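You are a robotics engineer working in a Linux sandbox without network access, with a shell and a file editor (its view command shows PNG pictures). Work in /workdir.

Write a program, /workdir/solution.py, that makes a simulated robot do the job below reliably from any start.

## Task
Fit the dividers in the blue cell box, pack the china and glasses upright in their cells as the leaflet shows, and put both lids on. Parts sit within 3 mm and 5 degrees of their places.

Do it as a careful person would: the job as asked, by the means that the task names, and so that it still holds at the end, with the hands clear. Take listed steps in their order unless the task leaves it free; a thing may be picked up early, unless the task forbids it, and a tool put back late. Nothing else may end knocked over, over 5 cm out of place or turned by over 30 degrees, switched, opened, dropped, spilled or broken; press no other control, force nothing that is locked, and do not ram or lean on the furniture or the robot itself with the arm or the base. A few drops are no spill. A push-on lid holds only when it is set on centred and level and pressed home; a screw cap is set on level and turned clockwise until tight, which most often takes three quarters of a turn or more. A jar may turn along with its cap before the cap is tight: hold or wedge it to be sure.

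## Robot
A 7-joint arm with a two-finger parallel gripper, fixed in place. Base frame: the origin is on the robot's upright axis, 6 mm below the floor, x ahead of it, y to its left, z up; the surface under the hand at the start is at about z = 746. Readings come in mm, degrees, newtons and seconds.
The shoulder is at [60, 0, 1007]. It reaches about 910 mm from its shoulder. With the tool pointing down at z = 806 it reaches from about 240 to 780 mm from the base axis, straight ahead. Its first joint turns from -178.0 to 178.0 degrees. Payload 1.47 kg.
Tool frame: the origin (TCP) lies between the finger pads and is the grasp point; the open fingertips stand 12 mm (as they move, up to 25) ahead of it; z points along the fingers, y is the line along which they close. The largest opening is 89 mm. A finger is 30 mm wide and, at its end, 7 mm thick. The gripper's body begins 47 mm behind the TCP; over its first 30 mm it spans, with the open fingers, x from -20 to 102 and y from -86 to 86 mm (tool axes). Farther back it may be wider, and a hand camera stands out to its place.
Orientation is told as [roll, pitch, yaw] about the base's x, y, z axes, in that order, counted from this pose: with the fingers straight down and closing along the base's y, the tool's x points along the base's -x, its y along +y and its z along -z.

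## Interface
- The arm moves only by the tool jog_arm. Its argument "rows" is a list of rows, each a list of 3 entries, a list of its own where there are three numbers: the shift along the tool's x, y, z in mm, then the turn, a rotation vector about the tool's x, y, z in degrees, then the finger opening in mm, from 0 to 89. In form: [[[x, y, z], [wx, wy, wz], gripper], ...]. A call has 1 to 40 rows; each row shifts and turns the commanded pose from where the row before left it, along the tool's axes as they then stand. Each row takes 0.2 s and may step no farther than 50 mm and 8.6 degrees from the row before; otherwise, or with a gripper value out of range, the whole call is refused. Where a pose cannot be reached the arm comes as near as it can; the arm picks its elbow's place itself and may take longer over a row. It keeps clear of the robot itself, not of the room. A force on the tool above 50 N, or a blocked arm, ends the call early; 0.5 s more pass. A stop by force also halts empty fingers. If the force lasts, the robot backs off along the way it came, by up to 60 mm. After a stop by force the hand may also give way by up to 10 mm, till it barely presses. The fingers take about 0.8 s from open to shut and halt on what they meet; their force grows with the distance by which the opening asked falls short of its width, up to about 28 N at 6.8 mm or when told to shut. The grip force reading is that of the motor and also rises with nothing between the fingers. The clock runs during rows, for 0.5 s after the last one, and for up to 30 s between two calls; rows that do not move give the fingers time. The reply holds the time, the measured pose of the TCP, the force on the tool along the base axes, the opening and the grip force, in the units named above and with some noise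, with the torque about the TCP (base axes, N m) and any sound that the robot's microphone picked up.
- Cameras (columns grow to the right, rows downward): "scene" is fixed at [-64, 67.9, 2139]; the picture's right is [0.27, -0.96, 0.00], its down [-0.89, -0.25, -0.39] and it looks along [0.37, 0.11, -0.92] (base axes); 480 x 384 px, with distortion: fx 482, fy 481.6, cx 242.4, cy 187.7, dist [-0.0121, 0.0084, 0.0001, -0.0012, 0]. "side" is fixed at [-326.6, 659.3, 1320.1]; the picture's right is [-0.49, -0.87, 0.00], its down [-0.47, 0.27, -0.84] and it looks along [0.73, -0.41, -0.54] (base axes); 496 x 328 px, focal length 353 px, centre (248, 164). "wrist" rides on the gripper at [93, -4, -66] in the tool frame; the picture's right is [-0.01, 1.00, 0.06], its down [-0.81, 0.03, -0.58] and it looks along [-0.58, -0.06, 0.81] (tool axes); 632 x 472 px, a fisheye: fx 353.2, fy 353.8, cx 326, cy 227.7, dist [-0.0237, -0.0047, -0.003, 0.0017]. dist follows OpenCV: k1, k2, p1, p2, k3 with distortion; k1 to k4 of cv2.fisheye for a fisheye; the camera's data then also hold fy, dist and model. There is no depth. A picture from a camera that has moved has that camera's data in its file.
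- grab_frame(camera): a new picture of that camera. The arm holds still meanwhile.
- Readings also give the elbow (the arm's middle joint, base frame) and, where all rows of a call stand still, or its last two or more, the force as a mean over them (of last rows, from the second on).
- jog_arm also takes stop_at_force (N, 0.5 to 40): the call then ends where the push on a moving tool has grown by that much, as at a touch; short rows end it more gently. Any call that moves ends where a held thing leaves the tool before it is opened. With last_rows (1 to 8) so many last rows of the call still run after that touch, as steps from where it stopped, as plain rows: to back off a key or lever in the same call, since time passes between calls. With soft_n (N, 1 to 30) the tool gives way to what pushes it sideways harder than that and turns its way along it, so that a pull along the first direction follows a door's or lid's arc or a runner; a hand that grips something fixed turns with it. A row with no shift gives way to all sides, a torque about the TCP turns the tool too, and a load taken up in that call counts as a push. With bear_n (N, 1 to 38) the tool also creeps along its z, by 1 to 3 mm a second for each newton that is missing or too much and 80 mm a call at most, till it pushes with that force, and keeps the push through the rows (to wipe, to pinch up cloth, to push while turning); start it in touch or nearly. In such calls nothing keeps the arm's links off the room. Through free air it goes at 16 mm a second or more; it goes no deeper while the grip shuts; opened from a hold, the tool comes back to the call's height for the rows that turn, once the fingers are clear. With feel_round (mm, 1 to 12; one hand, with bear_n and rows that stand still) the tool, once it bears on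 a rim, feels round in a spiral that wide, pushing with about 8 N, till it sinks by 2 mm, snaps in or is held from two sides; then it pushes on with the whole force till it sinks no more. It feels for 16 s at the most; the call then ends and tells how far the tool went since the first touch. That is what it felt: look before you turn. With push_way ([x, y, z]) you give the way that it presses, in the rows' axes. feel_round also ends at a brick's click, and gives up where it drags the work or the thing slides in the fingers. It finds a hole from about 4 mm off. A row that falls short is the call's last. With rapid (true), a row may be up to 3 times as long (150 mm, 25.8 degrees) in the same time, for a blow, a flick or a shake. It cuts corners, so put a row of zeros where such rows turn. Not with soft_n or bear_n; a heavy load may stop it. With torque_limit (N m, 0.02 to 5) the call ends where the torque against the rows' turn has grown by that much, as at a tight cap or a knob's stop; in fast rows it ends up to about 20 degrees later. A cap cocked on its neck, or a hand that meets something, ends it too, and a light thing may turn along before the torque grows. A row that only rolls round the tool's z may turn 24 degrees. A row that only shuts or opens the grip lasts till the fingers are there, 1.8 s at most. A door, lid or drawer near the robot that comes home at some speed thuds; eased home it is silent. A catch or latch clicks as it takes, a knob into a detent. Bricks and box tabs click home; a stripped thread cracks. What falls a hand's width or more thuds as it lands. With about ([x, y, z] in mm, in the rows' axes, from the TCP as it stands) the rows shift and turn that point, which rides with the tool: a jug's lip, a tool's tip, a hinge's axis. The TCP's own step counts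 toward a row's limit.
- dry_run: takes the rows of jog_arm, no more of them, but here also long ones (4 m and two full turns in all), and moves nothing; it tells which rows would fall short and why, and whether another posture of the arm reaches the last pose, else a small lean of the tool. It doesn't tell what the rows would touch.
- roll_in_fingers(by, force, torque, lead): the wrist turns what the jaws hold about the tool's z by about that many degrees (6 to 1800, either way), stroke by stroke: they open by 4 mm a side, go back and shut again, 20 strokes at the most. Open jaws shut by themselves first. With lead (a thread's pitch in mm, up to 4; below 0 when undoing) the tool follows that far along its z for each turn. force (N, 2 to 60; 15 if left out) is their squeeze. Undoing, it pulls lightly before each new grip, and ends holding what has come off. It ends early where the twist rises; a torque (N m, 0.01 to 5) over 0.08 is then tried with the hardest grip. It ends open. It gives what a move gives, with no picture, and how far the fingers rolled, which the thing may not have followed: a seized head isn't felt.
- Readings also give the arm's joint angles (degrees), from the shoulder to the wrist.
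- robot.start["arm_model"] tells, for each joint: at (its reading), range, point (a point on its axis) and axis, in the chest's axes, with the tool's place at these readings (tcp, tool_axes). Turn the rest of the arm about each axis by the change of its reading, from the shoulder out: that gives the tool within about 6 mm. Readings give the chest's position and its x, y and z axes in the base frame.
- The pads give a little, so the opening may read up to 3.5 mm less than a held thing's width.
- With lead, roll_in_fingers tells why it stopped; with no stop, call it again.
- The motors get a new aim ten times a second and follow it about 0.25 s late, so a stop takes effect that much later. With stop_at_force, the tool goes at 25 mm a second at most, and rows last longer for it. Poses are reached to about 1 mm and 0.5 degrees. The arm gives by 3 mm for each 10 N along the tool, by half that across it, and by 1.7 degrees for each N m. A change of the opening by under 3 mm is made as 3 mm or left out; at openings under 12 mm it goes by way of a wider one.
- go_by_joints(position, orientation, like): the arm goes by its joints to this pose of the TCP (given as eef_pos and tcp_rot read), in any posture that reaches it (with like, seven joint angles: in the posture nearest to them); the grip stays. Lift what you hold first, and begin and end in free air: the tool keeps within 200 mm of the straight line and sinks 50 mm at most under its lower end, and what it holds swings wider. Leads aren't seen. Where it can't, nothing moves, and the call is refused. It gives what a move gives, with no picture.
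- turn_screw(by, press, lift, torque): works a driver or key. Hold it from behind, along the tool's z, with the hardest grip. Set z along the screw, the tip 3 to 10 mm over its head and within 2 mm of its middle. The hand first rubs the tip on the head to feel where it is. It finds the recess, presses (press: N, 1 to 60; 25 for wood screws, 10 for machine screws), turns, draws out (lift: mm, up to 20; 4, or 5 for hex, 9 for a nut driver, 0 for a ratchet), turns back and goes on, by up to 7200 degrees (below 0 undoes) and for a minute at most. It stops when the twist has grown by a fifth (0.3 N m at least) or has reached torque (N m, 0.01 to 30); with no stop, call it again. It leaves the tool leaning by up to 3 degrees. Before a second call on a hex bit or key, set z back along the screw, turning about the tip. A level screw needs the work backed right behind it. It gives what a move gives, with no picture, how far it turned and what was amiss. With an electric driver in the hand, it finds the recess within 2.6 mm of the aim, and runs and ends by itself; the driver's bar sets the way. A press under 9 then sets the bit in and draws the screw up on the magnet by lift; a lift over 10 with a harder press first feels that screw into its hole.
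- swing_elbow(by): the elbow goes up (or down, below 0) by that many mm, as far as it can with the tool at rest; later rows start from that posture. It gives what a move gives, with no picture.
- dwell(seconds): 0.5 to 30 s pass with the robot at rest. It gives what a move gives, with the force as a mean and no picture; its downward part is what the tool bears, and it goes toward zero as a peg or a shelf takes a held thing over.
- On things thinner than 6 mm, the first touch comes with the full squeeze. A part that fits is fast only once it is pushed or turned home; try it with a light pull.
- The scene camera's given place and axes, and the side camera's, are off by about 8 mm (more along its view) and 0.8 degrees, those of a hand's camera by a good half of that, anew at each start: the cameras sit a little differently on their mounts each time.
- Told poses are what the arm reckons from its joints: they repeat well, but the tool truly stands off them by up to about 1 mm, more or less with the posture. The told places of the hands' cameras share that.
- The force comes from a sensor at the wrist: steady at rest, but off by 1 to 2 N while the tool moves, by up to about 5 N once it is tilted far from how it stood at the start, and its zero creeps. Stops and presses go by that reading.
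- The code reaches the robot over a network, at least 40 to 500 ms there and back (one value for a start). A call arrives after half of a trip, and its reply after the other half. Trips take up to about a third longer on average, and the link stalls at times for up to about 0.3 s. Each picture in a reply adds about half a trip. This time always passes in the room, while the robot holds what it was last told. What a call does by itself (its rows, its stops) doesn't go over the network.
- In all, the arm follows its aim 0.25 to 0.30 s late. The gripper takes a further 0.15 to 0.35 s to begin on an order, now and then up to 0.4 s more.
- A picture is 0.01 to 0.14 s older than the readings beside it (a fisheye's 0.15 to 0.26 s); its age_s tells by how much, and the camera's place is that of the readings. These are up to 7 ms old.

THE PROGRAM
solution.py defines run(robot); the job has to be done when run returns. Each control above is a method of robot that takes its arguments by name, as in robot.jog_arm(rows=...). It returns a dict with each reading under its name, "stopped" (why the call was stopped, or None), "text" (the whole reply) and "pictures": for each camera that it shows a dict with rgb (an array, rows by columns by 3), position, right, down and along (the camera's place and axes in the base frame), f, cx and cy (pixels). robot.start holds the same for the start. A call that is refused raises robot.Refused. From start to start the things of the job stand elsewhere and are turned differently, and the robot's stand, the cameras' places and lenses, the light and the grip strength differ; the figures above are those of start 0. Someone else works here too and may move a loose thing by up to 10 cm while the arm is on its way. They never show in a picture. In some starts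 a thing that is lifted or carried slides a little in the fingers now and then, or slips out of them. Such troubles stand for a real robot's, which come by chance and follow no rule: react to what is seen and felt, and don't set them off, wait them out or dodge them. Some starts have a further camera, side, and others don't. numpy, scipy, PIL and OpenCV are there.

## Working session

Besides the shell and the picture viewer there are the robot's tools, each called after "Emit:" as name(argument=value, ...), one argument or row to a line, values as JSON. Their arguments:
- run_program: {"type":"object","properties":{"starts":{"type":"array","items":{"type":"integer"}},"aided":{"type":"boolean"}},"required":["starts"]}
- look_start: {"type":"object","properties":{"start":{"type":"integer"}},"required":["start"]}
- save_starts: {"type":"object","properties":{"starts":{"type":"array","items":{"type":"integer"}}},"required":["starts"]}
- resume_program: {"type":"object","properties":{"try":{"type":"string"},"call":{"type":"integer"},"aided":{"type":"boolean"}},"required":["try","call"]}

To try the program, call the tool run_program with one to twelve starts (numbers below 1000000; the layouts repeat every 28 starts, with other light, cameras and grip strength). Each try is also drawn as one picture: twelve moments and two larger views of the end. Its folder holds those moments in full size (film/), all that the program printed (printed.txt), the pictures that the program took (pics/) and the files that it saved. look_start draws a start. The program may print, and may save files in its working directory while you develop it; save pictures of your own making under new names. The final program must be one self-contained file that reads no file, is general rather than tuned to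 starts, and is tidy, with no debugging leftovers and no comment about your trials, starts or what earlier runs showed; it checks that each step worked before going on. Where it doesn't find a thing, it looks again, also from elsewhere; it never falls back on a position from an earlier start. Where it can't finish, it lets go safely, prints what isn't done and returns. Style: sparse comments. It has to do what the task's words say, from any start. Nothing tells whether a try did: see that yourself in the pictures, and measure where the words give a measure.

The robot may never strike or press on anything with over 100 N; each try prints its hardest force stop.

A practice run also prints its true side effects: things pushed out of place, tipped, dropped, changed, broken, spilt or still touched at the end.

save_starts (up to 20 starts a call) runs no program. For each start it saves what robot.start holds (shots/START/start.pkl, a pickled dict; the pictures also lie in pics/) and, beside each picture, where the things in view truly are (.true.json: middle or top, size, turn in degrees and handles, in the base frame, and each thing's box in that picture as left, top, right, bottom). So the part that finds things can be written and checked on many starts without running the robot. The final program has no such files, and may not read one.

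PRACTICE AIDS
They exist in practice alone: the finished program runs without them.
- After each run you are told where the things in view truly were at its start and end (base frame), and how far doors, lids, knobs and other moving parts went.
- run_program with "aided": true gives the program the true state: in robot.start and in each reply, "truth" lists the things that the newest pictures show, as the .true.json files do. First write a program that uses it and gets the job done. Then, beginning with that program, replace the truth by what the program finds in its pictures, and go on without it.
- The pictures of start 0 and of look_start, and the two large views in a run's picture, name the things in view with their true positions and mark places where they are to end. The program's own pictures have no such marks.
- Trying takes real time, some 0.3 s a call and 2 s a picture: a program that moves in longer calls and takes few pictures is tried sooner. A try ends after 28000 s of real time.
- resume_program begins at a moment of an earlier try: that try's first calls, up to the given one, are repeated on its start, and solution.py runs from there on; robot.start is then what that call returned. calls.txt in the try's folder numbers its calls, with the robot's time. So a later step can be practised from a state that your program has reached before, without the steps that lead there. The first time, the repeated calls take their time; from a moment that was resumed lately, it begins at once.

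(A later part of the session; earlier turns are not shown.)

View /workdir/v/m1.png

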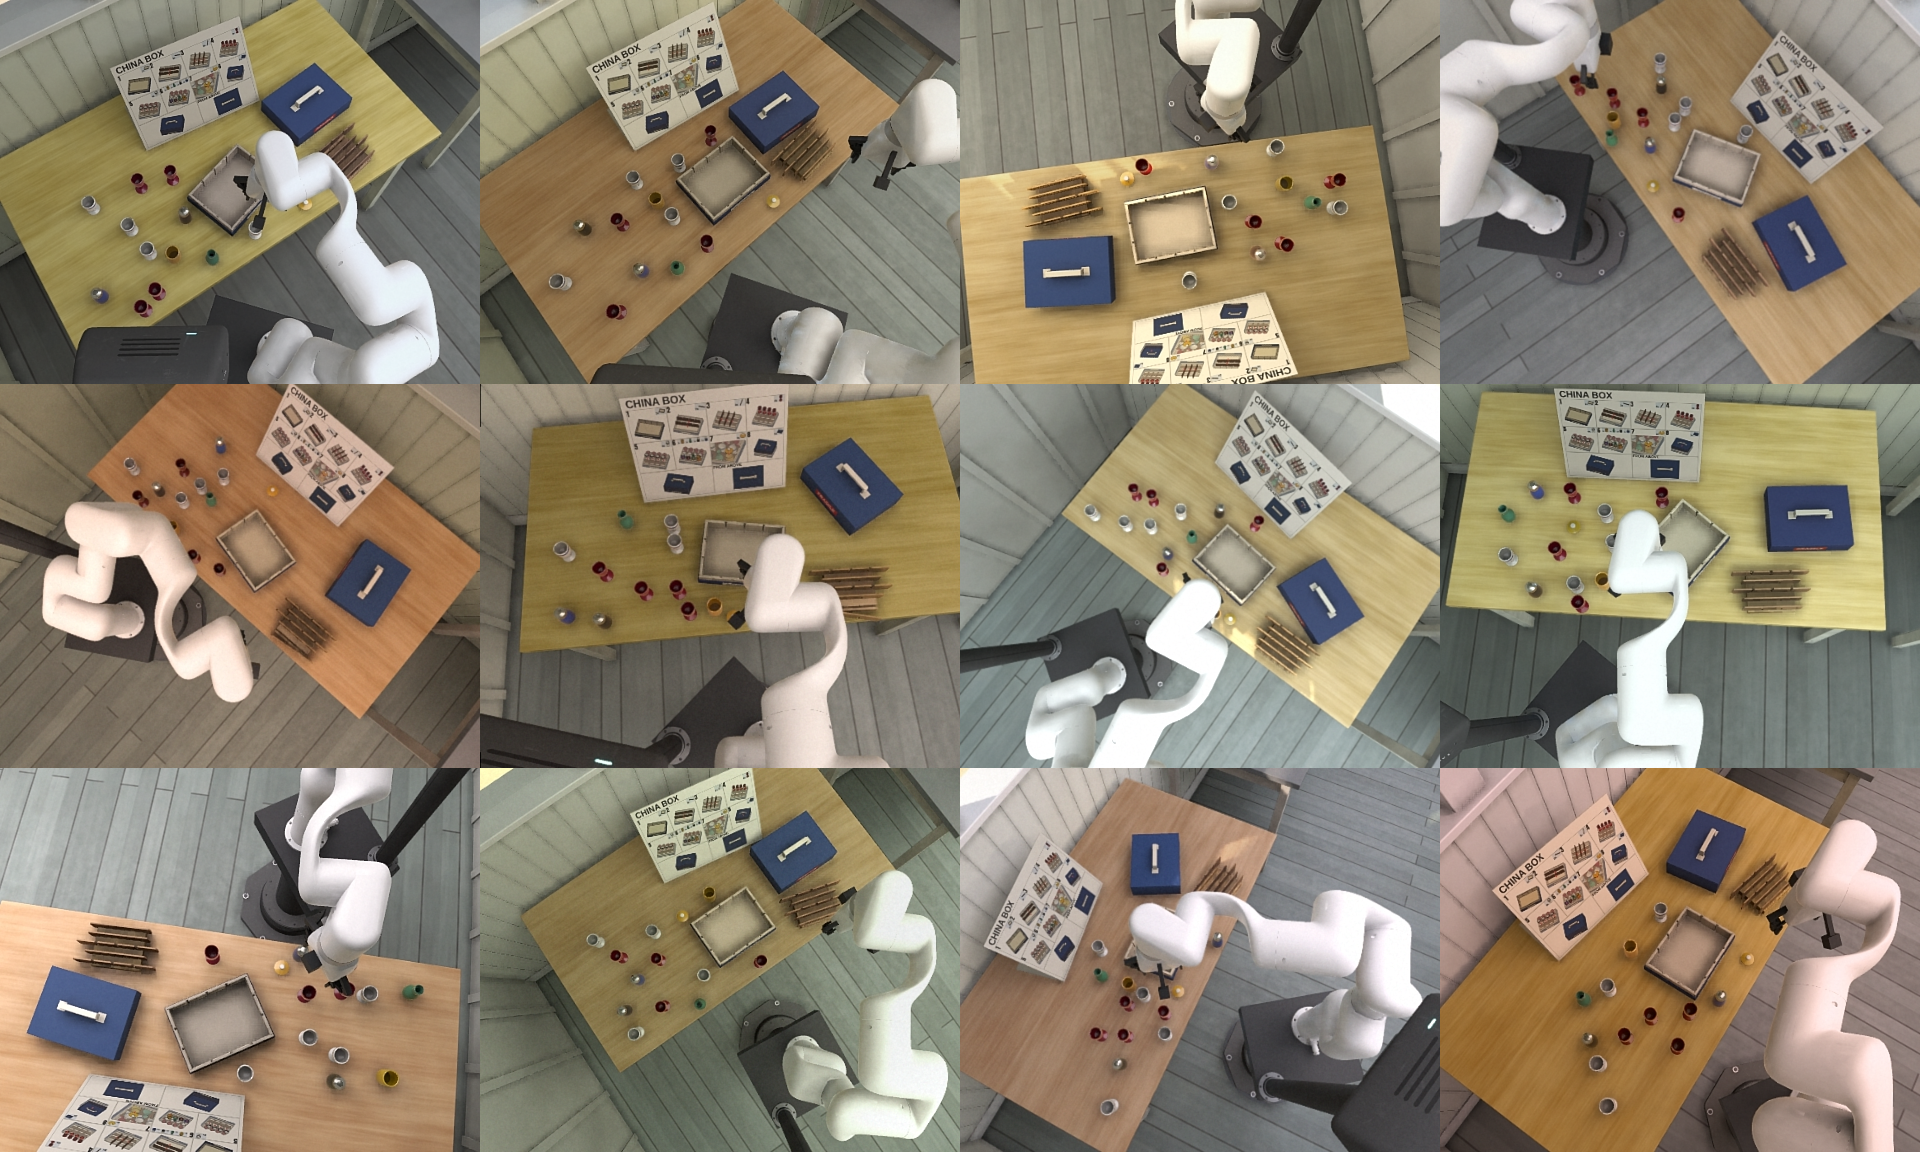

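View /workdir/v/m2.png

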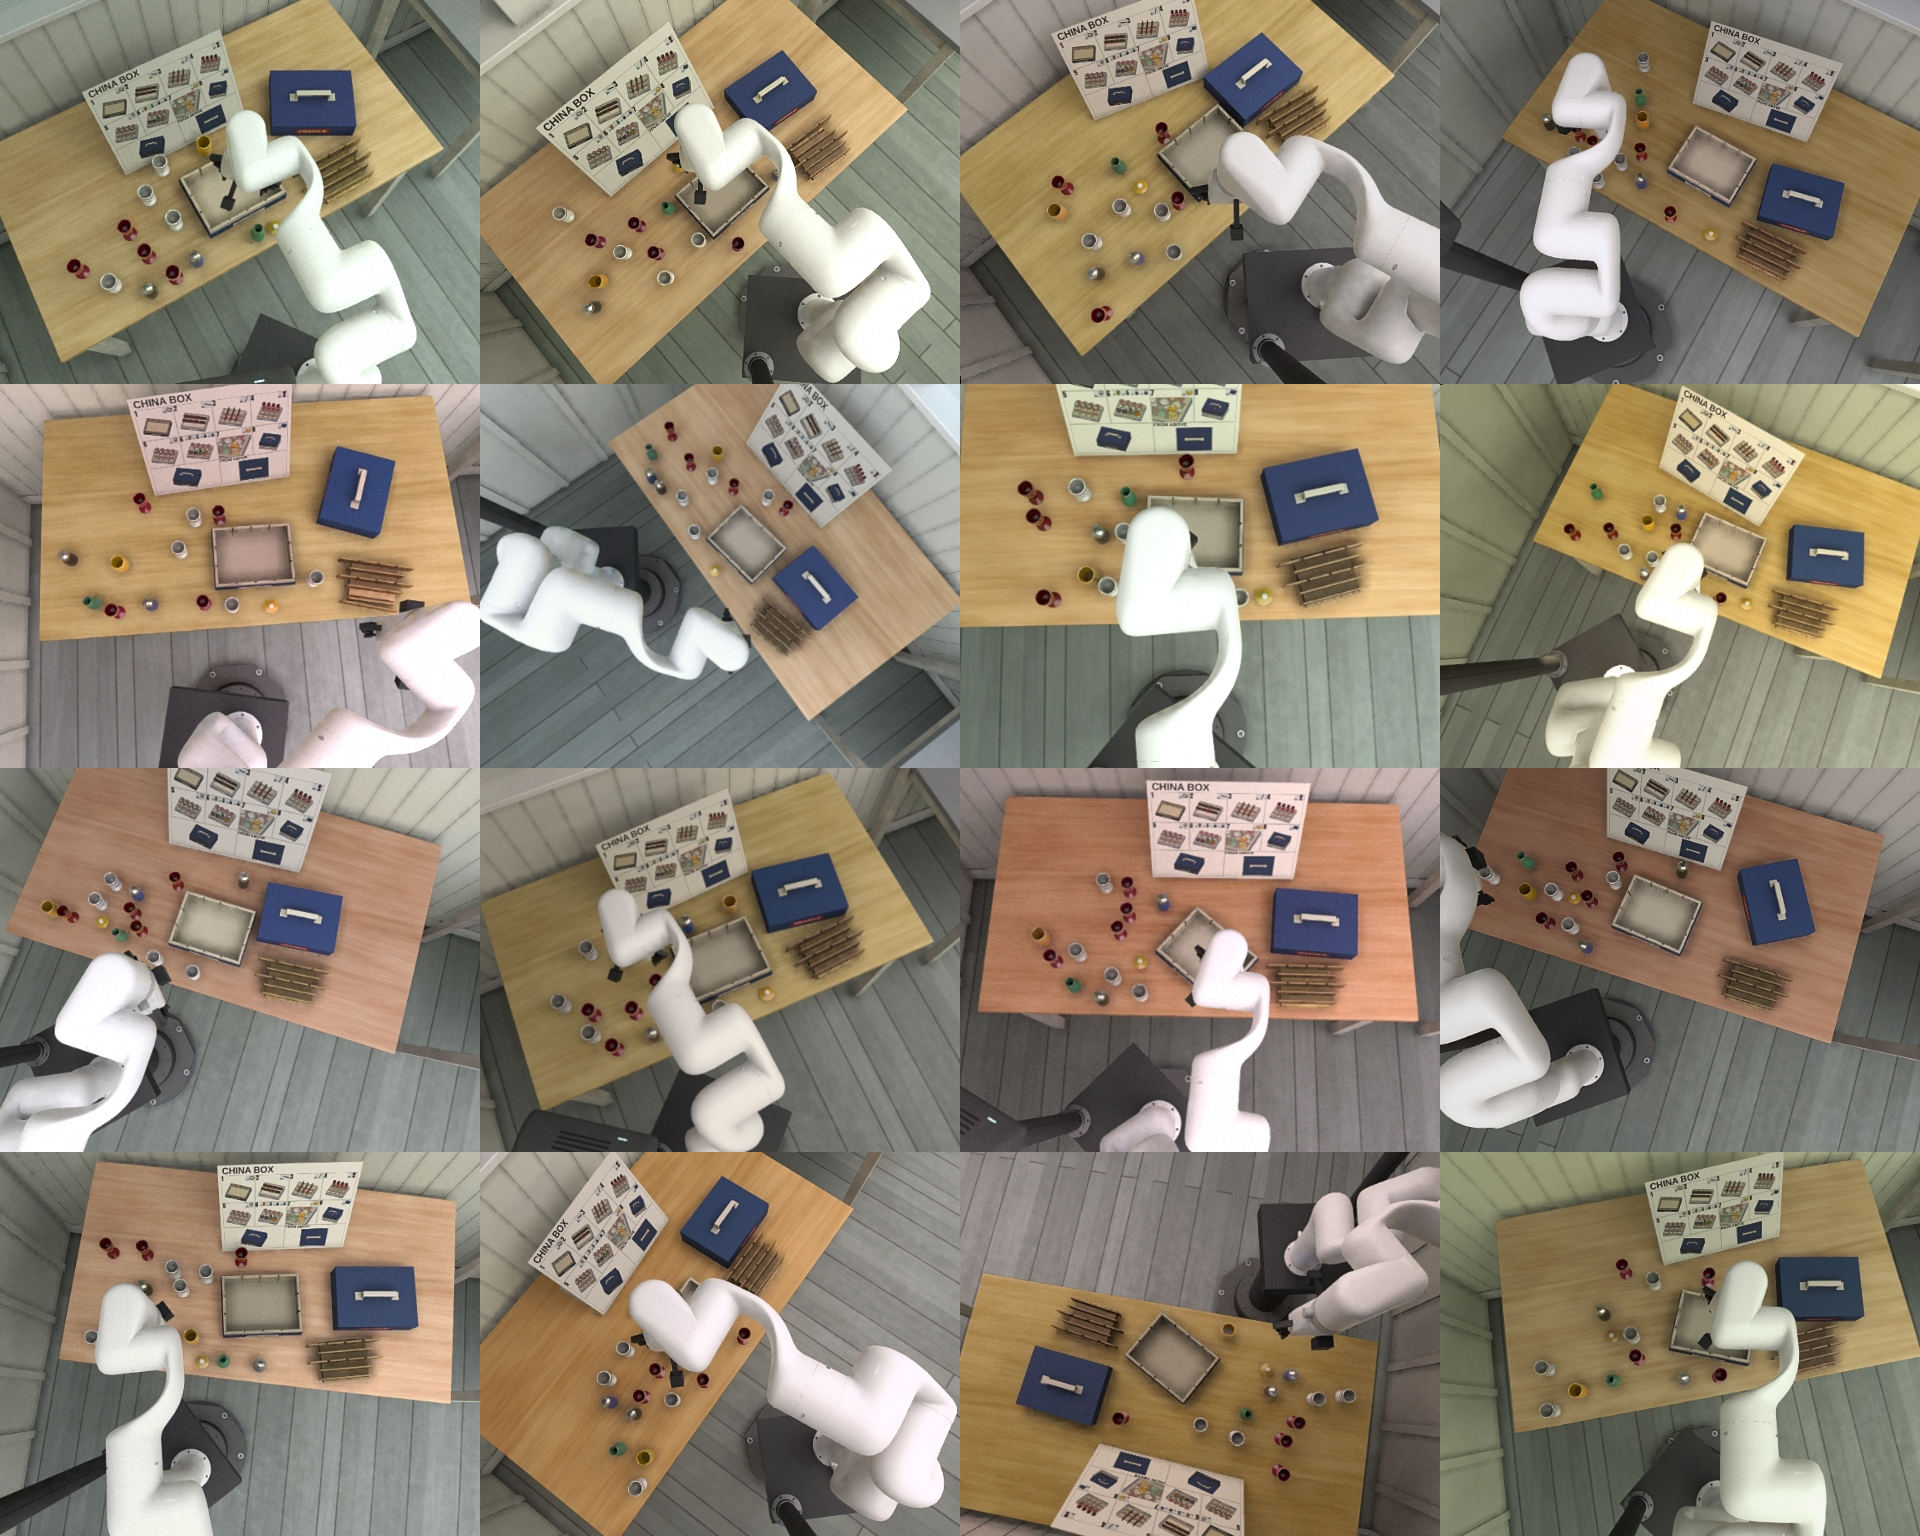

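View /workdir/v/m3.png

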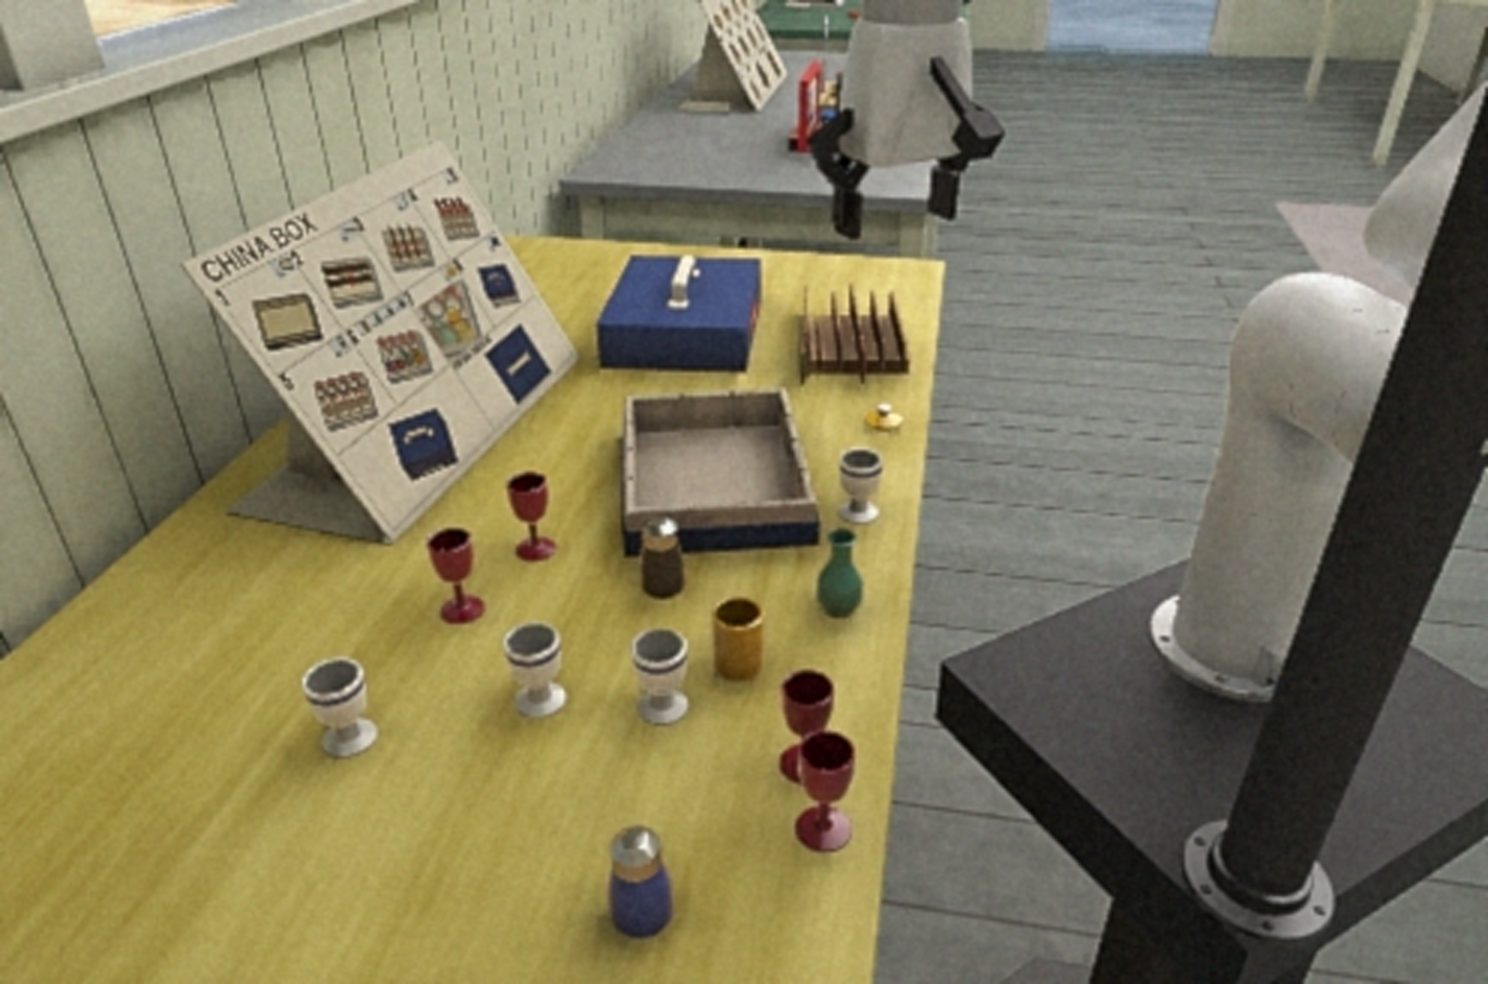

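```bash
cd /workdir; cat > tr.py <<'E'
import json,glob,sys,pickle
import numpy as np
def truth(s):
    out={}
    for f in glob.glob(f'shots/{s}/pics/*.true.json'):
        for t in json.load(open(f))['things']:
            k=(t['name'],tuple(t.get('centre',t.get('top',[]))))
            t=dict(t);t.pop('box',None)
            out[k]=t
    return [out[k] for k in sorted(out)]
if __name__=='__main__':
    for s in sys.argv[1:]:
        print('---',s)
        for t in truth(s): print(t)
E
python3 tr.py 1 28; python3 -c "
from tr import *
import collections
names=collections.Counter()
for s in range(40):
    T=truth(s)
    d=pickle.load(open(f'shots/{s}/start.pkl','rb'))
    sz={}
    for t in T:
        names[t['name']]+=1
        sz.setdefault(t['name'],set()).add(tuple(int(x) for x in t['size']))
    print(s,d['eef_pos'],d['chest position'][2],min(t['foot_top_z'][0] for t in T),list(d['pictures']),{k[:4]:v for k,v in sz.items()})
print(names)
"
```

```text
--- 1
{'name': 'cordial glass', 'centre': [-40.0, 478.0, 770.0], 'size': [39.0, 39.0, 75.0], 'yaw': -102.0, 'tilt': 0, 'foot_top_z': [732.0, 807.0]}
{'name': 'cordial glass', 'centre': [194.0, 573.0, 770.0], 'size': [39.0, 39.0, 75.0], 'yaw': -117.0, 'tilt': 0, 'foot_top_z': [732.0, 807.0]}
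{'name': 'cordial glass', 'centre': [216.0, 308.0, 770.0], 'size': [39.0, 39.0, 75.0], 'yaw': 33.0, 'tilt': 0, 'foot_top_z': [732.0, 807.0]}
{'name': 'cordial glass', 'centre': [553.0, 415.0, 770.0], 'size': [39.0, 39.0, 75.0], 'yaw': -40.0, 'tilt': 0, 'foot_top_z': [732.0, 807.0]}
{'name': 'egg cup', 'centre': [-18.0, 660.0, 763.0], 'size': [41.0, 41.0, 61.0], 'yaw': -15.0, 'tilt': 0, 'foot_top_z': [732.0, 794.0]}
{'name': 'egg cup', 'centre': [262.0, 434.0, 763.0], 'size': [41.0, 41.0, 61.0], 'yaw': 166.0, 'tilt': 0, 'foot_top_z': [732.0, 794.0]}
{'name': 'egg cup', 'centre': [332.0, 587.0, 763.0], 'size': [41.0, 41.0, 61.0], 'yaw': 31.0, 'tilt': 0, 'foot_top_z': [732.0, 794.0]}
{'name': 'egg cup', 'centre': [431.0, 480.0, 763.0], 'size': [41.0, 41.0, 61.0], 'yaw': 58.0, 'tilt': 0, 'foot_top_z': [732.0, 794.0]}
{'name': 'long divider', 'centre': [602.0, 109.0, 760.0], 'size': [221.0, 4.0, 43.0], 'yaw': 154.0, 'tilt': 0, 'foot_top_z': [738.0, 781.0]}
{'name': 'long divider', 'centre': [624.0, 155.0, 760.0], 'size': [221.0, 4.0, 43.0], 'yaw': 154.0, 'tilt': 0, 'foot_top_z': [738.0, 781.0]}
{'name': 'pepper shaker', 'centre': [145.0, 675.0, 768.0], 'size': [41.0, 41.0, 71.0], 'yaw': 169.0, 'tilt': 0, 'foot_top_z': [732.0, 803.0]}
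{'name': 'posy vase', 'centre': [124.0, 366.0, 770.0], 'size': [40.0, 40.0, 76.0], 'yaw': 13.0, 'tilt': 0, 'foot_top_z': [732.0, 808.0]}
{'name': 'salt shaker', 'centre': [85.0, 462.0, 768.0], 'size': [41.0, 41.0, 71.0], 'yaw': -123.0, 'tilt': 0, 'foot_top_z': [732.0, 803.0]}
{'name': 'short divider', 'centre': [580.0, 64.0, 760.0], 'size': [167.0, 4.0, 43.0], 'yaw': 154.0, 'tilt': 0, 'foot_top_z': [738.0, 781.0]}
{'name': 'short divider', 'centre': [591.0, 86.0, 760.0], 'size': [167.0, 4.0, 43.0], 'yaw': 154.0, 'tilt': 0, 'foot_top_z': [738.0, 781.0]}
{'name': 'short divider', 'centre': [613.0, 132.0, 760.0], 'size': [167.0, 4.0, 43.0], 'yaw': 154.0, 'tilt': 0, 'foot_top_z': [738.0, 781.0]}
--- 28
{'name': 'cordial glass', 'centre': [65.0, 391.0, 783.0], 'size': [39.0, 39.0, 74.0], 'yaw': 171.0, 'tilt': 0, 'foot_top_z': [746.0, 820.0]}
{'name': 'cordial glass', 'centre': [119.0, 371.0, 783.0], 'size': [39.0, 39.0, 74.0], 'yaw': 140.0, 'tilt': 0, 'foot_top_z': [746.0, 820.0]}
{'name': 'cordial glass', 'centre': [412.0, 535.0, 783.0], 'size': [39.0, 39.0, 74.0], 'yaw': 15.0, 'tilt': 0, 'foot_top_z': [746.0, 820.0]}
{'name': 'cordial glass', 'centre': [465.0, 450.0, 783.0], 'size': [39.0, 39.0, 74.0], 'yaw': -88.0, 'tilt': 0, 'foot_top_z': [746.0, 820.0]}
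{'name': 'egg cup', 'centre': [222.0, 436.0, 776.0], 'size': [40.0, 40.0, 61.0], 'yaw': -40.0, 'tilt': 0, 'foot_top_z': [746.0, 807.0]}
{'name': 'egg cup', 'centre': [275.0, 514.0, 776.0], 'size': [40.0, 40.0, 61.0], 'yaw': 153.0, 'tilt': 0, 'foot_top_z': [746.0, 807.0]}
{'name': 'egg cup', 'centre': [306.0, 651.0, 776.0], 'size': [40.0, 40.0, 61.0], 'yaw': 26.0, 'tilt': 0, 'foot_top_z': [746.0, 807.0]}
{'name': 'egg cup', 'centre': [369.0, 157.0, 776.0], 'size': [40.0, 40.0, 61.0], 'yaw': 105.0, 'tilt': 0, 'foot_top_z': [746.0, 807.0]}
{'name': 'long divider', 'centre': [676.0, -48.0, 773.0], 'size': [220.0, 4.0, 42.0], 'yaw': 150.0, 'tilt': 0, 'foot_top_z': [752.0, 794.0]}
{'name': 'long divider', 'centre': [715.0, 5.0, 767.0], 'size': [220.0, 4.0, 42.0], 'yaw': 147.0, 'tilt': 0, 'foot_top_z': [746.0, 788.0]}
{'name': 'pepper shaker', 'centre': [357.0, 371.0, 781.0], 'size': [40.0, 40.0, 70.0], 'yaw': -38.0, 'tilt': 0, 'foot_top_z': [746.0, 816.0]}
{'name': 'posy vase', 'centre': [256.0, 254.0, 784.0], 'size': [40.0, 40.0, 75.0], 'yaw': -122.0, 'tilt': 0, 'foot_top_z': [746.0, 821.0]}
{'name': 'salt shaker', 'centre': [66.0, 524.0, 781.0], 'size': [40.0, 40.0, 70.0], 'yaw': -124.0, 'tilt': 0, 'foot_top_z': [746.0, 816.0]}
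{'name': 'short divider', 'centre': [651.0, -91.0, 773.0], 'size': [166.0, 4.0, 42.0], 'yaw': 150.0, 'tilt': 0, 'foot_top_z': [752.0, 794.0]}
{'name': 'short divider', 'centre': [664.0, -69.0, 773.0], 'size': [166.0, 4.0, 42.0], 'yaw': 150.0, 'tilt': 0, 'foot_top_z': [752.0, 794.0]}
{'name': 'short divider', 'centre': [688.0, -26.0, 773.0], 'size': [166.0, 4.0, 42.0], 'yaw': 150.0, 'tilt': 0, 'foot_top_z': [752.0, 794.0]}
0 [373.5, 133.1, 1038.1] 1007.0 746.0 ['scene', 'wrist', 'side'] {'cord': {(39, 39, 74)}, 'egg ': {(40, 40, 61)}, 'long': {(220, 4, 42)}, 'pepp': {(40, 40, 70)}, 'posy': {(40, 40, 75)}, 'salt': {(40, 40, 70)}, 'shor': {(166, 4, 42)}}
1 [487.7, -36.4, 1020.1] 1007.0 732.0 ['scene', 'wrist', 'side'] {'cord': {(39, 39, 75)}, 'egg ': {(41, 41, 61)}, 'long': {(221, 4, 43)}, 'pepp': {(41, 41, 71)}, 'posy': {(40, 40, 76)}, 'salt': {(41, 41, 71)}, 'shor': {(167, 4, 43)}}
2 [263.5, 242.4, 990.7] 1006.9 735.0 ['scene', 'wrist', 'side'] {'cord': {(40, 40, 78)}, 'egg ': {(42, 42, 63)}, 'long': {(229, 4, 44)}, 'pepp': {(42, 42, 73)}, 'posy': {(42, 42, 78)}, 'salt': {(42, 42, 73)}, 'shor': {(173, 4, 44)}}
3 [213.9, 348.6, 1039.6] 1007.1 735.0 ['scene', 'wrist', 'side'] {'cord': {(38, 38, 74)}, 'egg ': {(40, 40, 61)}, 'long': {(219, 4, 42)}, 'pepp': {(40, 40, 70)}, 'posy': {(40, 40, 75)}, 'salt': {(40, 40, 70)}, 'shor': {(166, 4, 42)}}
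4 [461.1, -41.8, 985.3] 1007.1 732.0 ['scene', 'wrist', 'side'] {'cord': {(38, 38, 74)}, 'egg ': {(40, 40, 60)}, 'long': {(218, 4, 42)}, 'pepp': {(40, 40, 70)}, 'posy': {(40, 40, 75)}, 'salt': {(40, 40, 70)}, 'shor': {(165, 4, 42)}}
5 [283.7, 235.9, 990.2] 1006.8 732.0 ['scene', 'wrist', 'side'] {'cord': {(39, 39, 75)}, 'egg ': {(40, 40, 61)}, 'long': {(220, 4, 42)}, 'pepp': {(40, 40, 70)}, 'posy': {(40, 40, 75)}, 'salt': {(40, 40, 70)}, 'shor': {(166, 4, 42)}}
6 [431.7, 85.3, 1084.3] 1006.9 742.0 ['scene', 'wrist', 'side'] {'cord': {(40, 40, 77)}, 'egg ': {(42, 42, 63)}, 'long': {(228, 4, 44)}, 'pepp': {(42, 42, 73)}, 'posy': {(42, 42, 78)}, 'salt': {(42, 42, 73)}, 'shor': {(172, 4, 44)}}
7 [391.5, 143.0, 1083.4] 1007.0 747.0 ['scene', 'wrist', 'side'] {'cord': {(40, 40, 77)}, 'egg ': {(42, 42, 63)}, 'long': {(227, 4, 44)}, 'pepp': {(42, 42, 73)}, 'posy': {(41, 41, 78)}, 'salt': {(42, 42, 73)}, 'shor': {(171, 4, 44)}}
8 [279.1, 379.3, 997.9] 1006.9 748.0 ['scene', 'wrist', 'side'] {'cord': {(38, 38, 74)}, 'egg ': {(40, 40, 60)}, 'long': {(218, 4, 42)}, 'pepp': {(40, 40, 70)}, 'posy': {(40, 40, 75)}, 'salt': {(40, 40, 70)}, 'shor': {(164, 4, 42)}}
9 [403.6, -226.2, 1092.2] 1006.9 743.0 ['scene', 'wrist', 'side'] {'cord': {(41, 41, 80)}, 'egg ': {(44, 44, 66)}, 'long': {(237, 4, 46)}, 'pepp': {(44, 44, 76)}, 'posy': {(43, 43, 81)}, 'salt': {(44, 44, 76)}, 'shor': {(179, 4, 46)}}
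10 [259.3, 441.6, 1013.8] 1007.0 740.0 ['scene', 'wrist', 'side'] {'cord': {(39, 39, 75)}, 'egg ': {(41, 41, 61)}, 'long': {(220, 4, 42)}, 'pepp': {(41, 41, 71)}, 'posy': {(40, 40, 76)}, 'salt': {(41, 41, 71)}, 'shor': {(166, 4, 42)}}
11 [460.8, -46.9, 1053.4] 1007.0 745.0 ['scene', 'wrist', 'side'] {'cord': {(37, 37, 72)}, 'egg ': {(39, 39, 59)}, 'long': {(213, 4, 41)}, 'pepp': {(39, 39, 68)}, 'posy': {(39, 39, 73)}, 'salt': {(39, 39, 68)}, 'shor': {(161, 4, 41)}}
12 [388.8, 365.5, 1052.3] 1007.0 733.0 ['scene', 'wrist', 'side'] {'cord': {(43, 43, 82)}, 'egg ': {(45, 45, 67)}, 'long': {(243, 4, 47)}, 'pepp': {(45, 45, 78)}, 'posy': {(44, 44, 83)}, 'salt': {(45, 45, 78)}, 'shor': {(183, 4, 47)}}
13 [407.2, 345.0, 1038.3] 1007.0 750.0 ['scene', 'wrist', 'side'] {'cord': {(39, 39, 75)}, 'egg ': {(41, 41, 61)}, 'long': {(222, 4, 43)}, 'pepp': {(41, 41, 71)}, 'posy': {(40, 40, 76)}, 'salt': {(41, 41, 71)}, 'shor': {(167, 4, 43)}}
14 [267.7, 270.2, 1012.3] 1007.1 730.0 ['scene', 'wrist', 'side'] {'cord': {(40, 40, 78)}, 'egg ': {(42, 42, 64)}, 'long': {(230, 4, 44)}, 'pepp': {(42, 42, 74)}, 'posy': {(42, 42, 79)}, 'salt': {(42, 42, 74)}, 'shor': {(174, 4, 44)}}
15 [264.1, 405.7, 1096.1] 1007.0 747.0 ['scene', 'wrist', 'side'] {'cord': {(38, 38, 73)}, 'egg ': {(40, 40, 60)}, 'long': {(216, 4, 42)}, 'pepp': {(40, 40, 69)}, 'posy': {(39, 39, 74)}, 'salt': {(40, 40, 69)}, 'shor': {(163, 4, 42)}}
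16 [368.0, -280.3, 1077.4] 1006.9 744.0 ['scene', 'wrist', 'side'] {'cord': {(39, 39, 76)}, 'egg ': {(41, 41, 62)}, 'long': {(224, 4, 43)}, 'pepp': {(41, 41, 72)}, 'posy': {(41, 41, 77)}, 'salt': {(41, 41, 72)}, 'shor': {(169, 4, 43)}}
17 [495.0, -201.0, 984.0] 1006.9 733.0 ['scene', 'wrist', 'side'] {'cord': {(40, 40, 76)}, 'egg ': {(42, 42, 62)}, 'long': {(226, 4, 43)}, 'pepp': {(41, 41, 72)}, 'posy': {(41, 41, 77)}, 'salt': {(41, 41, 72)}, 'shor': {(170, 4, 43)}}
18 [385.6, 324.6, 1075.1] 1007.1 731.0 ['scene', 'wrist', 'side'] {'cord': {(41, 41, 79)}, 'egg ': {(43, 43, 64)}, 'long': {(233, 4, 45)}, 'pepp': {(43, 43, 74)}, 'posy': {(43, 43, 80)}, 'salt': {(43, 43, 74)}, 'shor': {(176, 4, 45)}}
19 [367.6, 135.7, 1083.6] 1007.0 743.0 ['scene', 'wrist', 'side'] {'cord': {(40, 40, 77)}, 'egg ': {(42, 42, 63)}, 'long': {(228, 4, 44)}, 'pepp': {(42, 42, 73)}, 'posy': {(42, 42, 78)}, 'salt': {(42, 42, 73)}, 'shor': {(172, 4, 44)}}
20 [350.7, 105.9, 1058.1] 1007.0 738.0 ['scene', 'wrist', 'side'] {'cord': {(39, 39, 75)}, 'egg ': {(41, 41, 61)}, 'long': {(221, 4, 43)}, 'pepp': {(41, 41, 71)}, 'posy': {(40, 40, 76)}, 'salt': {(41, 41, 71)}, 'shor': {(167, 4, 43)}}
21 [345.7, 384.5, 1060.4] 1007.1 747.0 ['scene', 'wrist', 'side'] {'cord': {(42, 42, 82)}, 'egg ': {(44, 44, 67)}, 'long': {(242, 4, 47)}, 'pepp': {(44, 44, 77)}, 'posy': {(44, 44, 83)}, 'salt': {(44, 44, 77)}, 'shor': {(182, 4, 47)}}
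22 [423.1, 134.1, 1038.4] 1007.0 747.0 ['scene', 'wrist', 'side'] {'cord': {(40, 40, 78)}, 'egg ': {(42, 42, 64)}, 'long': {(230, 4, 44)}, 'pepp': {(42, 42, 74)}, 'posy': {(42, 42, 79)}, 'salt': {(42, 42, 74)}, 'shor': {(174, 4, 44)}}
23 [44.3, 506.9, 1060.7] 1007.2 741.0 ['scene', 'wrist', 'side'] {'cord': {(39, 39, 76)}, 'egg ': {(41, 41, 62)}, 'long': {(224, 4, 43)}, 'pepp': {(41, 41, 72)}, 'posy': {(41, 41, 77)}, 'salt': {(41, 41, 72)}, 'shor': {(169, 4, 43)}}
24 [256.0, 326.6, 1078.8] 1007.2 739.0 ['scene', 'wrist', 'side'] {'cord': {(42, 42, 82)}, 'egg ': {(45, 45, 67)}, 'long': {(242, 4, 47)}, 'pepp': {(44, 44, 77)}, 'posy': {(44, 44, 83)}, 'salt': {(44, 44, 77)}, 'shor': {(183, 4, 47)}}
25 [360.1, 394.3, 1084.1] 1007.2 747.0 ['scene', 'wrist', 'side'] {'cord': {(39, 39, 76)}, 'egg ': {(41, 41, 62)}, 'long': {(225, 4, 43)}, 'pepp': {(41, 41, 72)}, 'posy': {(41, 41, 77)}, 'salt': {(41, 41, 72)}, 'shor': {(170, 4, 43)}}
26 [371.8, -122.6, 1086.7] 1007.1 742.0 ['scene', 'wrist', 'side'] {'cord': {(38, 38, 74)}, 'egg ': {(40, 40, 60)}, 'long': {(218, 4, 42)}, 'pepp': {(40, 40, 70)}, 'posy': {(40, 40, 75)}, 'salt': {(40, 40, 70)}, 'shor': {(164, 4, 42)}}
27 [436.9, 307.4, 1029.7] 1007.0 748.0 ['scene', 'wrist', 'side'] {'cord': {(41, 41, 79)}, 'egg ': {(43, 43, 65)}, 'long': {(234, 4, 45)}, 'pepp': {(43, 43, 75)}, 'posy': {(43, 43, 80)}, 'salt': {(43, 43, 75)}, 'shor': {(177, 4, 45)}}
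28 [433.3, 244.0, 1097.1] 1007.1 746.0 ['scene', 'wrist', 'side'] {'cord': {(39, 39, 74)}, 'egg ': {(40, 40, 61)}, 'long': {(220, 4, 42)}, 'pepp': {(40, 40, 70)}, 'posy': {(40, 40, 75)}, 'salt': {(40, 40, 70)}, 'shor': {(166, 4, 42)}}
29 [469.1, 26.3, 1080.8] 1007.0 732.0 ['scene', 'wrist', 'side'] {'cord': {(39, 39, 75)}, 'egg ': {(41, 41, 61)}, 'long': {(221, 4, 43)}, 'pepp': {(41, 41, 71)}, 'posy': {(40, 40, 76)}, 'salt': {(41, 41, 71)}, 'shor': {(167, 4, 43)}}
30 [423.7, 226.2, 1017.2] 1007.1 735.0 ['scene', 'wrist', 'side'] {'cord': {(40, 40, 78)}, 'egg ': {(42, 42, 63)}, 'long': {(229, 4, 44)}, 'pepp': {(42, 42, 73)}, 'posy': {(42, 42, 78)}, 'salt': {(42, 42, 73)}, 'shor': {(173, 4, 44)}}
31 [420.4, 207.6, 1084.2] 1007.0 735.0 ['scene', 'wrist', 'side'] {'cord': {(38, 38, 74)}, 'egg ': {(40, 40, 61)}, 'long': {(219, 4, 42)}, 'pepp': {(40, 40, 70)}, 'posy': {(40, 40, 75)}, 'salt': {(40, 40, 70)}, 'shor': {(166, 4, 42)}}
32 [461.4, 76.6, 1037.8] 1006.9 732.0 ['scene', 'wrist', 'side'] {'cord': {(38, 38, 74)}, 'egg ': {(40, 40, 60)}, 'long': {(218, 4, 42)}, 'pepp': {(40, 40, 70)}, 'posy': {(40, 40, 75)}, 'salt': {(40, 40, 70)}, 'shor': {(165, 4, 42)}}
33 [370.2, 296.6, 1008.7] 1007.2 732.0 ['scene', 'wrist', 'side'] {'cord': {(39, 39, 75)}, 'egg ': {(40, 40, 61)}, 'long': {(220, 4, 42)}, 'pepp': {(40, 40, 70)}, 'posy': {(40, 40, 75)}, 'salt': {(40, 40, 70)}, 'shor': {(166, 4, 42)}}
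34 [409.5, 117.4, 1041.1] 1007.1 742.0 ['scene', 'wrist', 'side'] {'cord': {(40, 40, 77)}, 'egg ': {(42, 42, 63)}, 'long': {(228, 4, 44)}, 'pepp': {(42, 42, 73)}, 'posy': {(42, 42, 78)}, 'salt': {(42, 42, 73)}, 'shor': {(172, 4, 44)}}
35 [220.3, 386.3, 1061.0] 1007.0 747.0 ['scene', 'wrist', 'side'] {'cord': {(40, 40, 77)}, 'egg ': {(42, 42, 63)}, 'long': {(227, 4, 44)}, 'pepp': {(42, 42, 73)}, 'posy': {(41, 41, 78)}, 'salt': {(42, 42, 73)}, 'shor': {(171, 4, 44)}}
36 [406.3, 34.9, 1058.2] 1007.1 748.0 ['scene', 'wrist', 'side'] {'cord': {(38, 38, 74)}, 'egg ': {(40, 40, 60)}, 'long': {(218, 4, 42)}, 'pepp': {(40, 40, 70)}, 'posy': {(40, 40, 75)}, 'salt': {(40, 40, 70)}, 'shor': {(164, 4, 42)}}
37 [474.9, -216.6, 1058.2] 1007.0 743.0 ['scene', 'wrist', 'side'] {'cord': {(41, 41, 80)}, 'egg ': {(44, 44, 66)}, 'long': {(237, 4, 46)}, 'pepp': {(44, 44, 76)}, 'posy': {(43, 43, 81)}, 'salt': {(44, 44, 76)}, 'shor': {(179, 4, 46)}}
38 [431.2, 203.4, 1052.7] 1006.9 740.0 ['scene', 'wrist', 'side'] {'cord': {(39, 39, 75)}, 'egg ': {(41, 41, 61)}, 'long': {(220, 4, 42)}, 'pepp': {(41, 41, 71)}, 'posy': {(40, 40, 76)}, 'salt': {(41, 41, 71)}, 'shor': {(166, 4, 42)}}
39 [334.3, 147.3, 1080.6] 1007.0 745.0 ['scene', 'wrist', 'side'] {'cord': {(37, 37, 72)}, 'egg ': {(39, 39, 59)}, 'long': {(213, 4, 41)}, 'pepp': {(39, 39, 68)}, 'posy': {(39, 39, 73)}, 'salt': {(39, 39, 68)}, 'shor': {(161, 4, 41)}}
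Counter({'cordial glass': 160, 'egg cup': 160, 'short divider': 120, 'long divider': 80, 'pepper shaker': 40, 'posy vase': 40, 'salt shaker': 40})
```

```bash
cd /workdir; mkdir -p src; cat > src/base.py <<'E'
import numpy as np, cv2, pickle, time
from scipy.spatial.transform import Rotation as Rot
R0=np.diag([-1.,1.,-1.])
def rot_of(rpy): return Rot.from_euler('xyz',rpy,degrees=True).as_matrix()@R0
def rpy_of(R): return Rot.from_matrix(R@R0).as_euler('xyz',degrees=True)
class Cam:
    def __init__(s,p):
        s.rgb=p.get('rgb'); s.pos=np.array(p['position'],float)
        M=np.array([p['right'],p['down'],p['along']],float)
        u,_,vt=np.linalg.svd(M); s.R=u@vt
        s.f=np.array([p['f'],p.get('fy',p['f'])]); s.c=np.array([p['cx'],p['cy']],float)
        s.model=p.get('model','pin'); s.d=np.array(p.get('dist',np.zeros(5)),float)
    def project(s,P):
        q=(np.asarray(P,float)-s.pos)@s.R.T
        x,y,z=q[...,0],q[...,1],q[...,2]
        if s.model=='fisheye':
            r=np.hypot(x,y)+1e-12; t=np.arctan2(r,z); t2=t*t; k=s.d
            g=t*(1+t2*(k[0]+t2*(k[1]+t2*(k[2]+t2*k[3]))))/r
            a,b=x*g,y*g
        else:
            z=np.maximum(z,1e-3); x=x/z;y=y/z; r2=x*x+y*y; k1,k2,p1,p2,k3=s.d
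            g=1+r2*(k1+r2*(k2+r2*k3))
            a=x*g+2*p1*x*y+p2*(r2+2*x*x); b=y*g+p1*(r2+2*y*y)+2*p2*x*y
        return np.stack([a,b],-1)*s.f+s.c
    def rays(s,uv):
        uv=np.asarray(uv,float); n=(uv-s.c)/s.f
        if s.model=='fisheye':
            r=np.linalg.norm(n,axis=-1)+1e-12; t=r.copy(); k=s.d
            for _ in range(8):
                t2=t*t; t=r/(1+t2*(k[0]+t2*(k[1]+t2*(k[2]+t2*k[3]))))
            q=np.concatenate([n*(np.sin(t)/r)[...,None],np.cos(t)[...,None]],-1)
        else:
            m=cv2.undistortPoints(n.reshape(-1,1,2),np.eye(3),s.d).reshape(n.shape)
            q=np.concatenate([m,np.ones(m.shape[:-1]+(1,))],-1); q/=np.linalg.norm(q,axis=-1,keepdims=True)
        return q@s.R
    def on_plane(s,uv,z):
        d=s.rays(uv); return s.pos+d*((z-s.pos[2])/d[...,2])[...,None]
class Arm:
    def __init__(s,robot):
        s.r=robot; st=robot.start; s.last=st
        s.p=np.array(st['eef_pos'],float); s.R=rot_of(st['tcp_rot']); s.g=min(89.,st['finger_gap']); s.n=0
    def rows(s,p0,Ra,p,R,g,step=45.,astep=8.):
        rv=Rot.from_matrix(Ra.T@R).as_rotvec(degrees=True)
        n=max(1,int(np.ceil(max(np.linalg.norm(p-p0)/step,np.linalg.norm(rv)/astep))))
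        out=[]
        for i in range(n):
            Ri=Ra@Rot.from_rotvec(rv*i/n,degrees=True).as_matrix()
            out.append([(Ri.T@(p-p0)/n).tolist(),(rv/n).tolist(),float(g)])
        return out
    def move(s,p=None,R=None,g=None,step=45.,astep=8.,still=0,**kw):
        p=s.p if p is None else np.array(p,float); R=s.R if R is None else R; g=s.g if g is None else g
        rows=s.rows(s.p,s.R,p,R,g,step,astep)+[[[0,0,0],[0,0,0],float(g)]]*still
        for i in range(0,len(rows),40):
            s.last=s.r.jog_arm(rows=rows[i:i+40],**kw)
            if s.last['stopped']: break
        s.g=g
        if s.last['stopped']:
            s.p=np.array(s.last['eef_pos'],float); s.R=rot_of(s.last['tcp_rot'])
        else: s.p=p; s.R=R
        return s.last
    def snap(s,name,cam='wrist'):
        o=s.r.grab_frame(camera=cam); p=dict(o['pictures'][cam])
        p['eef']=s.last['eef_pos']; p['rot']=s.last['tcp_rot']
        pickle.dump(p,open(f'{name}.pkl','wb'))
        return o
E
python3 -c "
import sys; sys.path.insert(0,'src')
from base import *
d=pickle.load(open('shots/0/start.pkl','rb'))
c=Cam(d['pictures']['scene'])
print(c.on_plane(np.array([[147,150],[260,103],[231,237],[187,197],[305,205],[172,255]]),746))
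print(c.on_plane(np.array([[306,101]]),746+70))
c=Cam(d['pictures']['wrist'])
print(c.on_plane(np.array([[443,92],[563,158],[459,297],[347,263]]),746+50))
print(c.on_plane(np.array([[268,203]]),746+5))
"

```

```text
[[542.0975435  560.50403025 746.        ]
 [814.35055801 254.26962965 746.        ]
 [334.51710899 216.16815738 746.        ]
 [421.53188098 384.13811949 746.        ]
 [495.39161924  25.06734371 746.        ]
 [233.76053399 368.64218997 746.        ]]
[[818.00807425 104.15989276 816.        ]]
[[349.45539596 213.00994127 796.        ]
 [401.53226732 360.30727099 796.        ]
 [605.50125138 278.99774415 796.        ]
 [550.2006229  130.67218247 796.        ]]
[[499.30742039  34.31880422 751.        ]]
```

```bash
cd /workdir; cat src/base.py > solution.py; cat >> solution.py <<'E'
def run(robot):
    A=Arm(robot); c=Cam(robot.start['pictures']['wrist'])
    off=A.R.T@(c.pos-A.p); al=A.R.T@c.R[2]
    def look(name,target,dist,yaw,pitch):
        R=rot_of([0,pitch,yaw]); p=np.array(target,float)-R@al*dist-R@off
        o=A.move(p,R,still=2); print(name,p.round(),o['eef_pos'],o['tcp_rot'],o['stopped'],o['joint angles'])
        o=A.snap(name)
        return o
    print(robot.start.get('truth'))
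    C=np.array([741,463,871.]); u=np.array([.664,-.747,0]); v=np.array([.747*.57,.664*.57,.82])
    o=look('l0',C,330,42,-15)
    print(o['text']); print(o.keys())
    look('l1',C-u*100+v*50,190,42,-15)
    look('l2',C+u*100+v*50,190,42,-15)
    look('l3',C+u*100-v*30,190,42,-15)
    look('l4',C-u*70-v*20,170,42,-15)
    look('l5',C,330,42,0)
    B=[477,246,770]
    look('b0',B,300,42,35)
    look('b1',B,260,-21,35)
    look('b2',B,260,-21,0)
    look('b3',B,260,69,0)
    D=[676,-48,773]
    look('d0',D,260,60,0)
    look('d1',D,260,-30,0)
    look('d2',D,260,-30,30)
    look('e0',[818,104,820],260,20,0)
E
```

```text
(no output)
```

Emit:
run_program(
  starts=[0],
  aided=true,
)

```text
start 0: the program ran to its end; ended at 47 s after 28 calls; force stops 0; side effects: none; picture: runs/004_start0/film.png
truly, at the start (base frame, mm): long divider middle [715.0, 5.0, 767.0], turned 147.0 degrees; long divider middle [676.0, -48.0, 773.0], turned 150.0 degrees; short divider middle [688.0, -26.0, 773.0], turned 150.0 degrees; short divider middle [664.0, -69.0, 773.0], turned 150.0 degrees; short divider middle [651.0, -91.0, 773.0], turned 150.0 degrees; cordial glass middle [65.0, 391.0, 783.0], turned 171.0 degrees; cordial glass middle [412.0, 535.0, 783.0], turned 15.0 degrees; cordial glass middle [465.0, 450.0, 783.0], turned -88.0 degrees; cordial glass middle [119.0, 371.0, 783.0], turned 140.0 degrees; egg cup middle [275.0, 514.0, 776.0], turned 153.0 degrees; egg cup middle [369.0, 157.0, 776.0], turned 105.0 degrees; egg cup middle [222.0, 436.0, 776.0], turned -40.0 degrees; egg cup middle [306.0, 651.0, 776.0], turned 26.0 degrees; salt shaker middle [66.0, 524.0, 781.0], turned -124.0 degrees; pepper shaker middle [357.0, 371.0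, 781.0], turned -38.0 degrees; posy vase middle [256.0, 254.0, 784.0], turned -122.0 degrees
truly, at the end (base frame, mm): long divider middle [715.0, 5.0, 767.0], turned 147.0 degrees; long divider middle [676.0, -48.0, 773.0], turned 150.0 degrees; short divider middle [688.0, -26.0, 773.0], turned 150.0 degrees; short divider middle [664.0, -69.0, 773.0], turned 150.0 degrees; short divider middle [651.0, -91.0, 773.0], turned 150.0 degrees; cordial glass middle [65.0, 391.0, 783.0], turned 171.0 degrees; cordial glass middle [412.0, 535.0, 783.0], turned 15.0 degrees; cordial glass middle [465.0, 450.0, 783.0], turned -88.0 degrees; cordial glass middle [119.0, 371.0, 783.0], turned 140.0 degrees; egg cup middle [275.0, 514.0, 776.0], turned 153.0 degrees; egg cup middle [369.0, 157.0, 776.0], turned 105.0 degrees; egg cup middle [222.0, 436.0, 776.0], turned -40.0 degrees; egg cup middle [306.0, 651.0, 776.0], turned 26.0 degrees; salt shaker middle [66.0, 524.0, 781.0], turned -124.0 degrees; pepper shaker middle [357.0, 371.0, 781.0], turned -38.0 degrees; posy vase middle [256.0, 254.0, 784.0], turned -122.0 degrees
]}, {'name': 'egg cup', 'centre': [369.0, 157.0, 776.0], 'size': [40.0, 40.0, 61.0], 'yaw': 105.0, 'tilt': 0, 'foot_top_z': [746.0, 807.0]}, {'name': 'egg cup', 'centre': [222.0, 436.0, 776.0], 'size': [40.0, 40.0, 61.0], 'yaw': -40.0, 'tilt': 0, 'foot_top_z': [746.0, 807.0]}, {'name': 'egg cup', 'centre': [306.0, 651.0, 776.0], 'size': [40.0, 40.0, 61.0], 'yaw': 26.0, 'tilt': 0, 'foot_top_z': [746.0, 807.0]}, {'name': 'salt shaker', 'centre': [66.0, 524.0, 781.0], 'size': [40.0, 40.0, 70.0], 'yaw': -124.0, 'tilt': 0, 'foot_top_z': [746.0, 816.0]}, {'name': 'pepper shaker', 'centre': [357.0, 371.0, 781.0], 'size': [40.0, 40.0, 70.0], 'yaw': -38.0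, 'tilt': 0, 'foot_top_z': [746.0, 816.0]}, {'name': 'posy vase', 'centre': [256.0, 254.0, 784.0], 'size': [40.0, 40.0, 75.0], 'yaw': -122.0, 'tilt': 0, 'foot_top_z': [746.0, 821.0]}]
l0 [ 615.  381. 1041.] [615.6, 381.0, 1041.2] [-0.1, -15.0, 41.9] None [5.3, 35.0, 44.1, 69.9, -25.0, 69.0, -175.2]
taken
dict_keys(['stopped', 'text', 'taken', 'truth', 'pictures'])
l1 [656. 541. 993.] [637.6, 472.2, 1013.1] [0.0, -15.2, 42.0] None [30.8, 61.8, 41.4, 23.3, -37.4, 84.8, -175.8]
l2 [789. 391. 993.] [662.4, 441.0, 1012.5] [0.1, -15.4, 42.0] None [24.8, 64.9, 62.6, 23.0, -56.5, 87.8, -176.5]
l3 [755. 361. 927.] [628.5, 410.4, 946.2] [0.0, -15.4, 42.0] None [-4.1, 59.0, 72.9, 70.8, -60.3, 71.5, -160.3]
l4 [658. 501. 923.] [532.6, 551.3, 941.9] [0.0, -15.3, 42.0] None [17.9, 61.3, 68.9, 60.4, -62.9, 74.7, -148.7]
l5 [ 652.  414. 1073.] [526.2, 483.0, 1058.1] [0.2, -4.0, 42.0] None [36.4, 59.0, 62.6, 19.9, -55.1, 106.5, -167.0]
b0 [489. 285. 963.] [368.8, 359.4, 933.2] [-0.2, 30.8, 42.1] None [1.4, 55.5, 76.5, 80.2, -36.2, 110.3, -144.2]
b1 [517. 251. 923.] [399.5, 327.4, 893.3] [4.4, 33.0, -18.5] None [-32.0, 52.2, 79.4, 108.9, -20.3, 71.8, -104.9]
b2 [429. 285. 916.] [312.0, 361.3, 882.4] [3.4, -1.9, -21.0] None [-35.6, 23.2, 94.1, 132.7, -32.6, 49.9, -79.5]
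b3 [438. 198. 916.] [321.8, 275.0, 879.2] [-1.9, -3.4, 69.2] None [-52.8, 51.9, 106.3, 142.0, -56.9, 67.0, -159.9]
d0 [630. -89. 919.] [448.0, 85.0, 879.8] [-1.5, -4.0, 62.8] None [-58.5, 117.9, 121.9, 135.4, -92.2, 127.6, -175.5]
d1 [635.  -2. 919.] [448.1, 172.2, 883.9] [3.5, -1.5, -27.4] None [-54.0, 93.4, 110.4, 130.1, -81.6, 104.8, -76.2]
d2 [704. -43. 928.] [519.0, 134.8, 895.9] [4.6, 28.4, -24.9] None [-46.0, 96.3, 110.8, 94.6, -63.9, 112.7, -95.7]
e0 [756. 102. 966.] [562.0, 280.0, 942.0] [1.4, -3.7, 22.5] None [-24.9, 83.5, 110.2, 92.6, -84.0, 106.2, -132.9]
```

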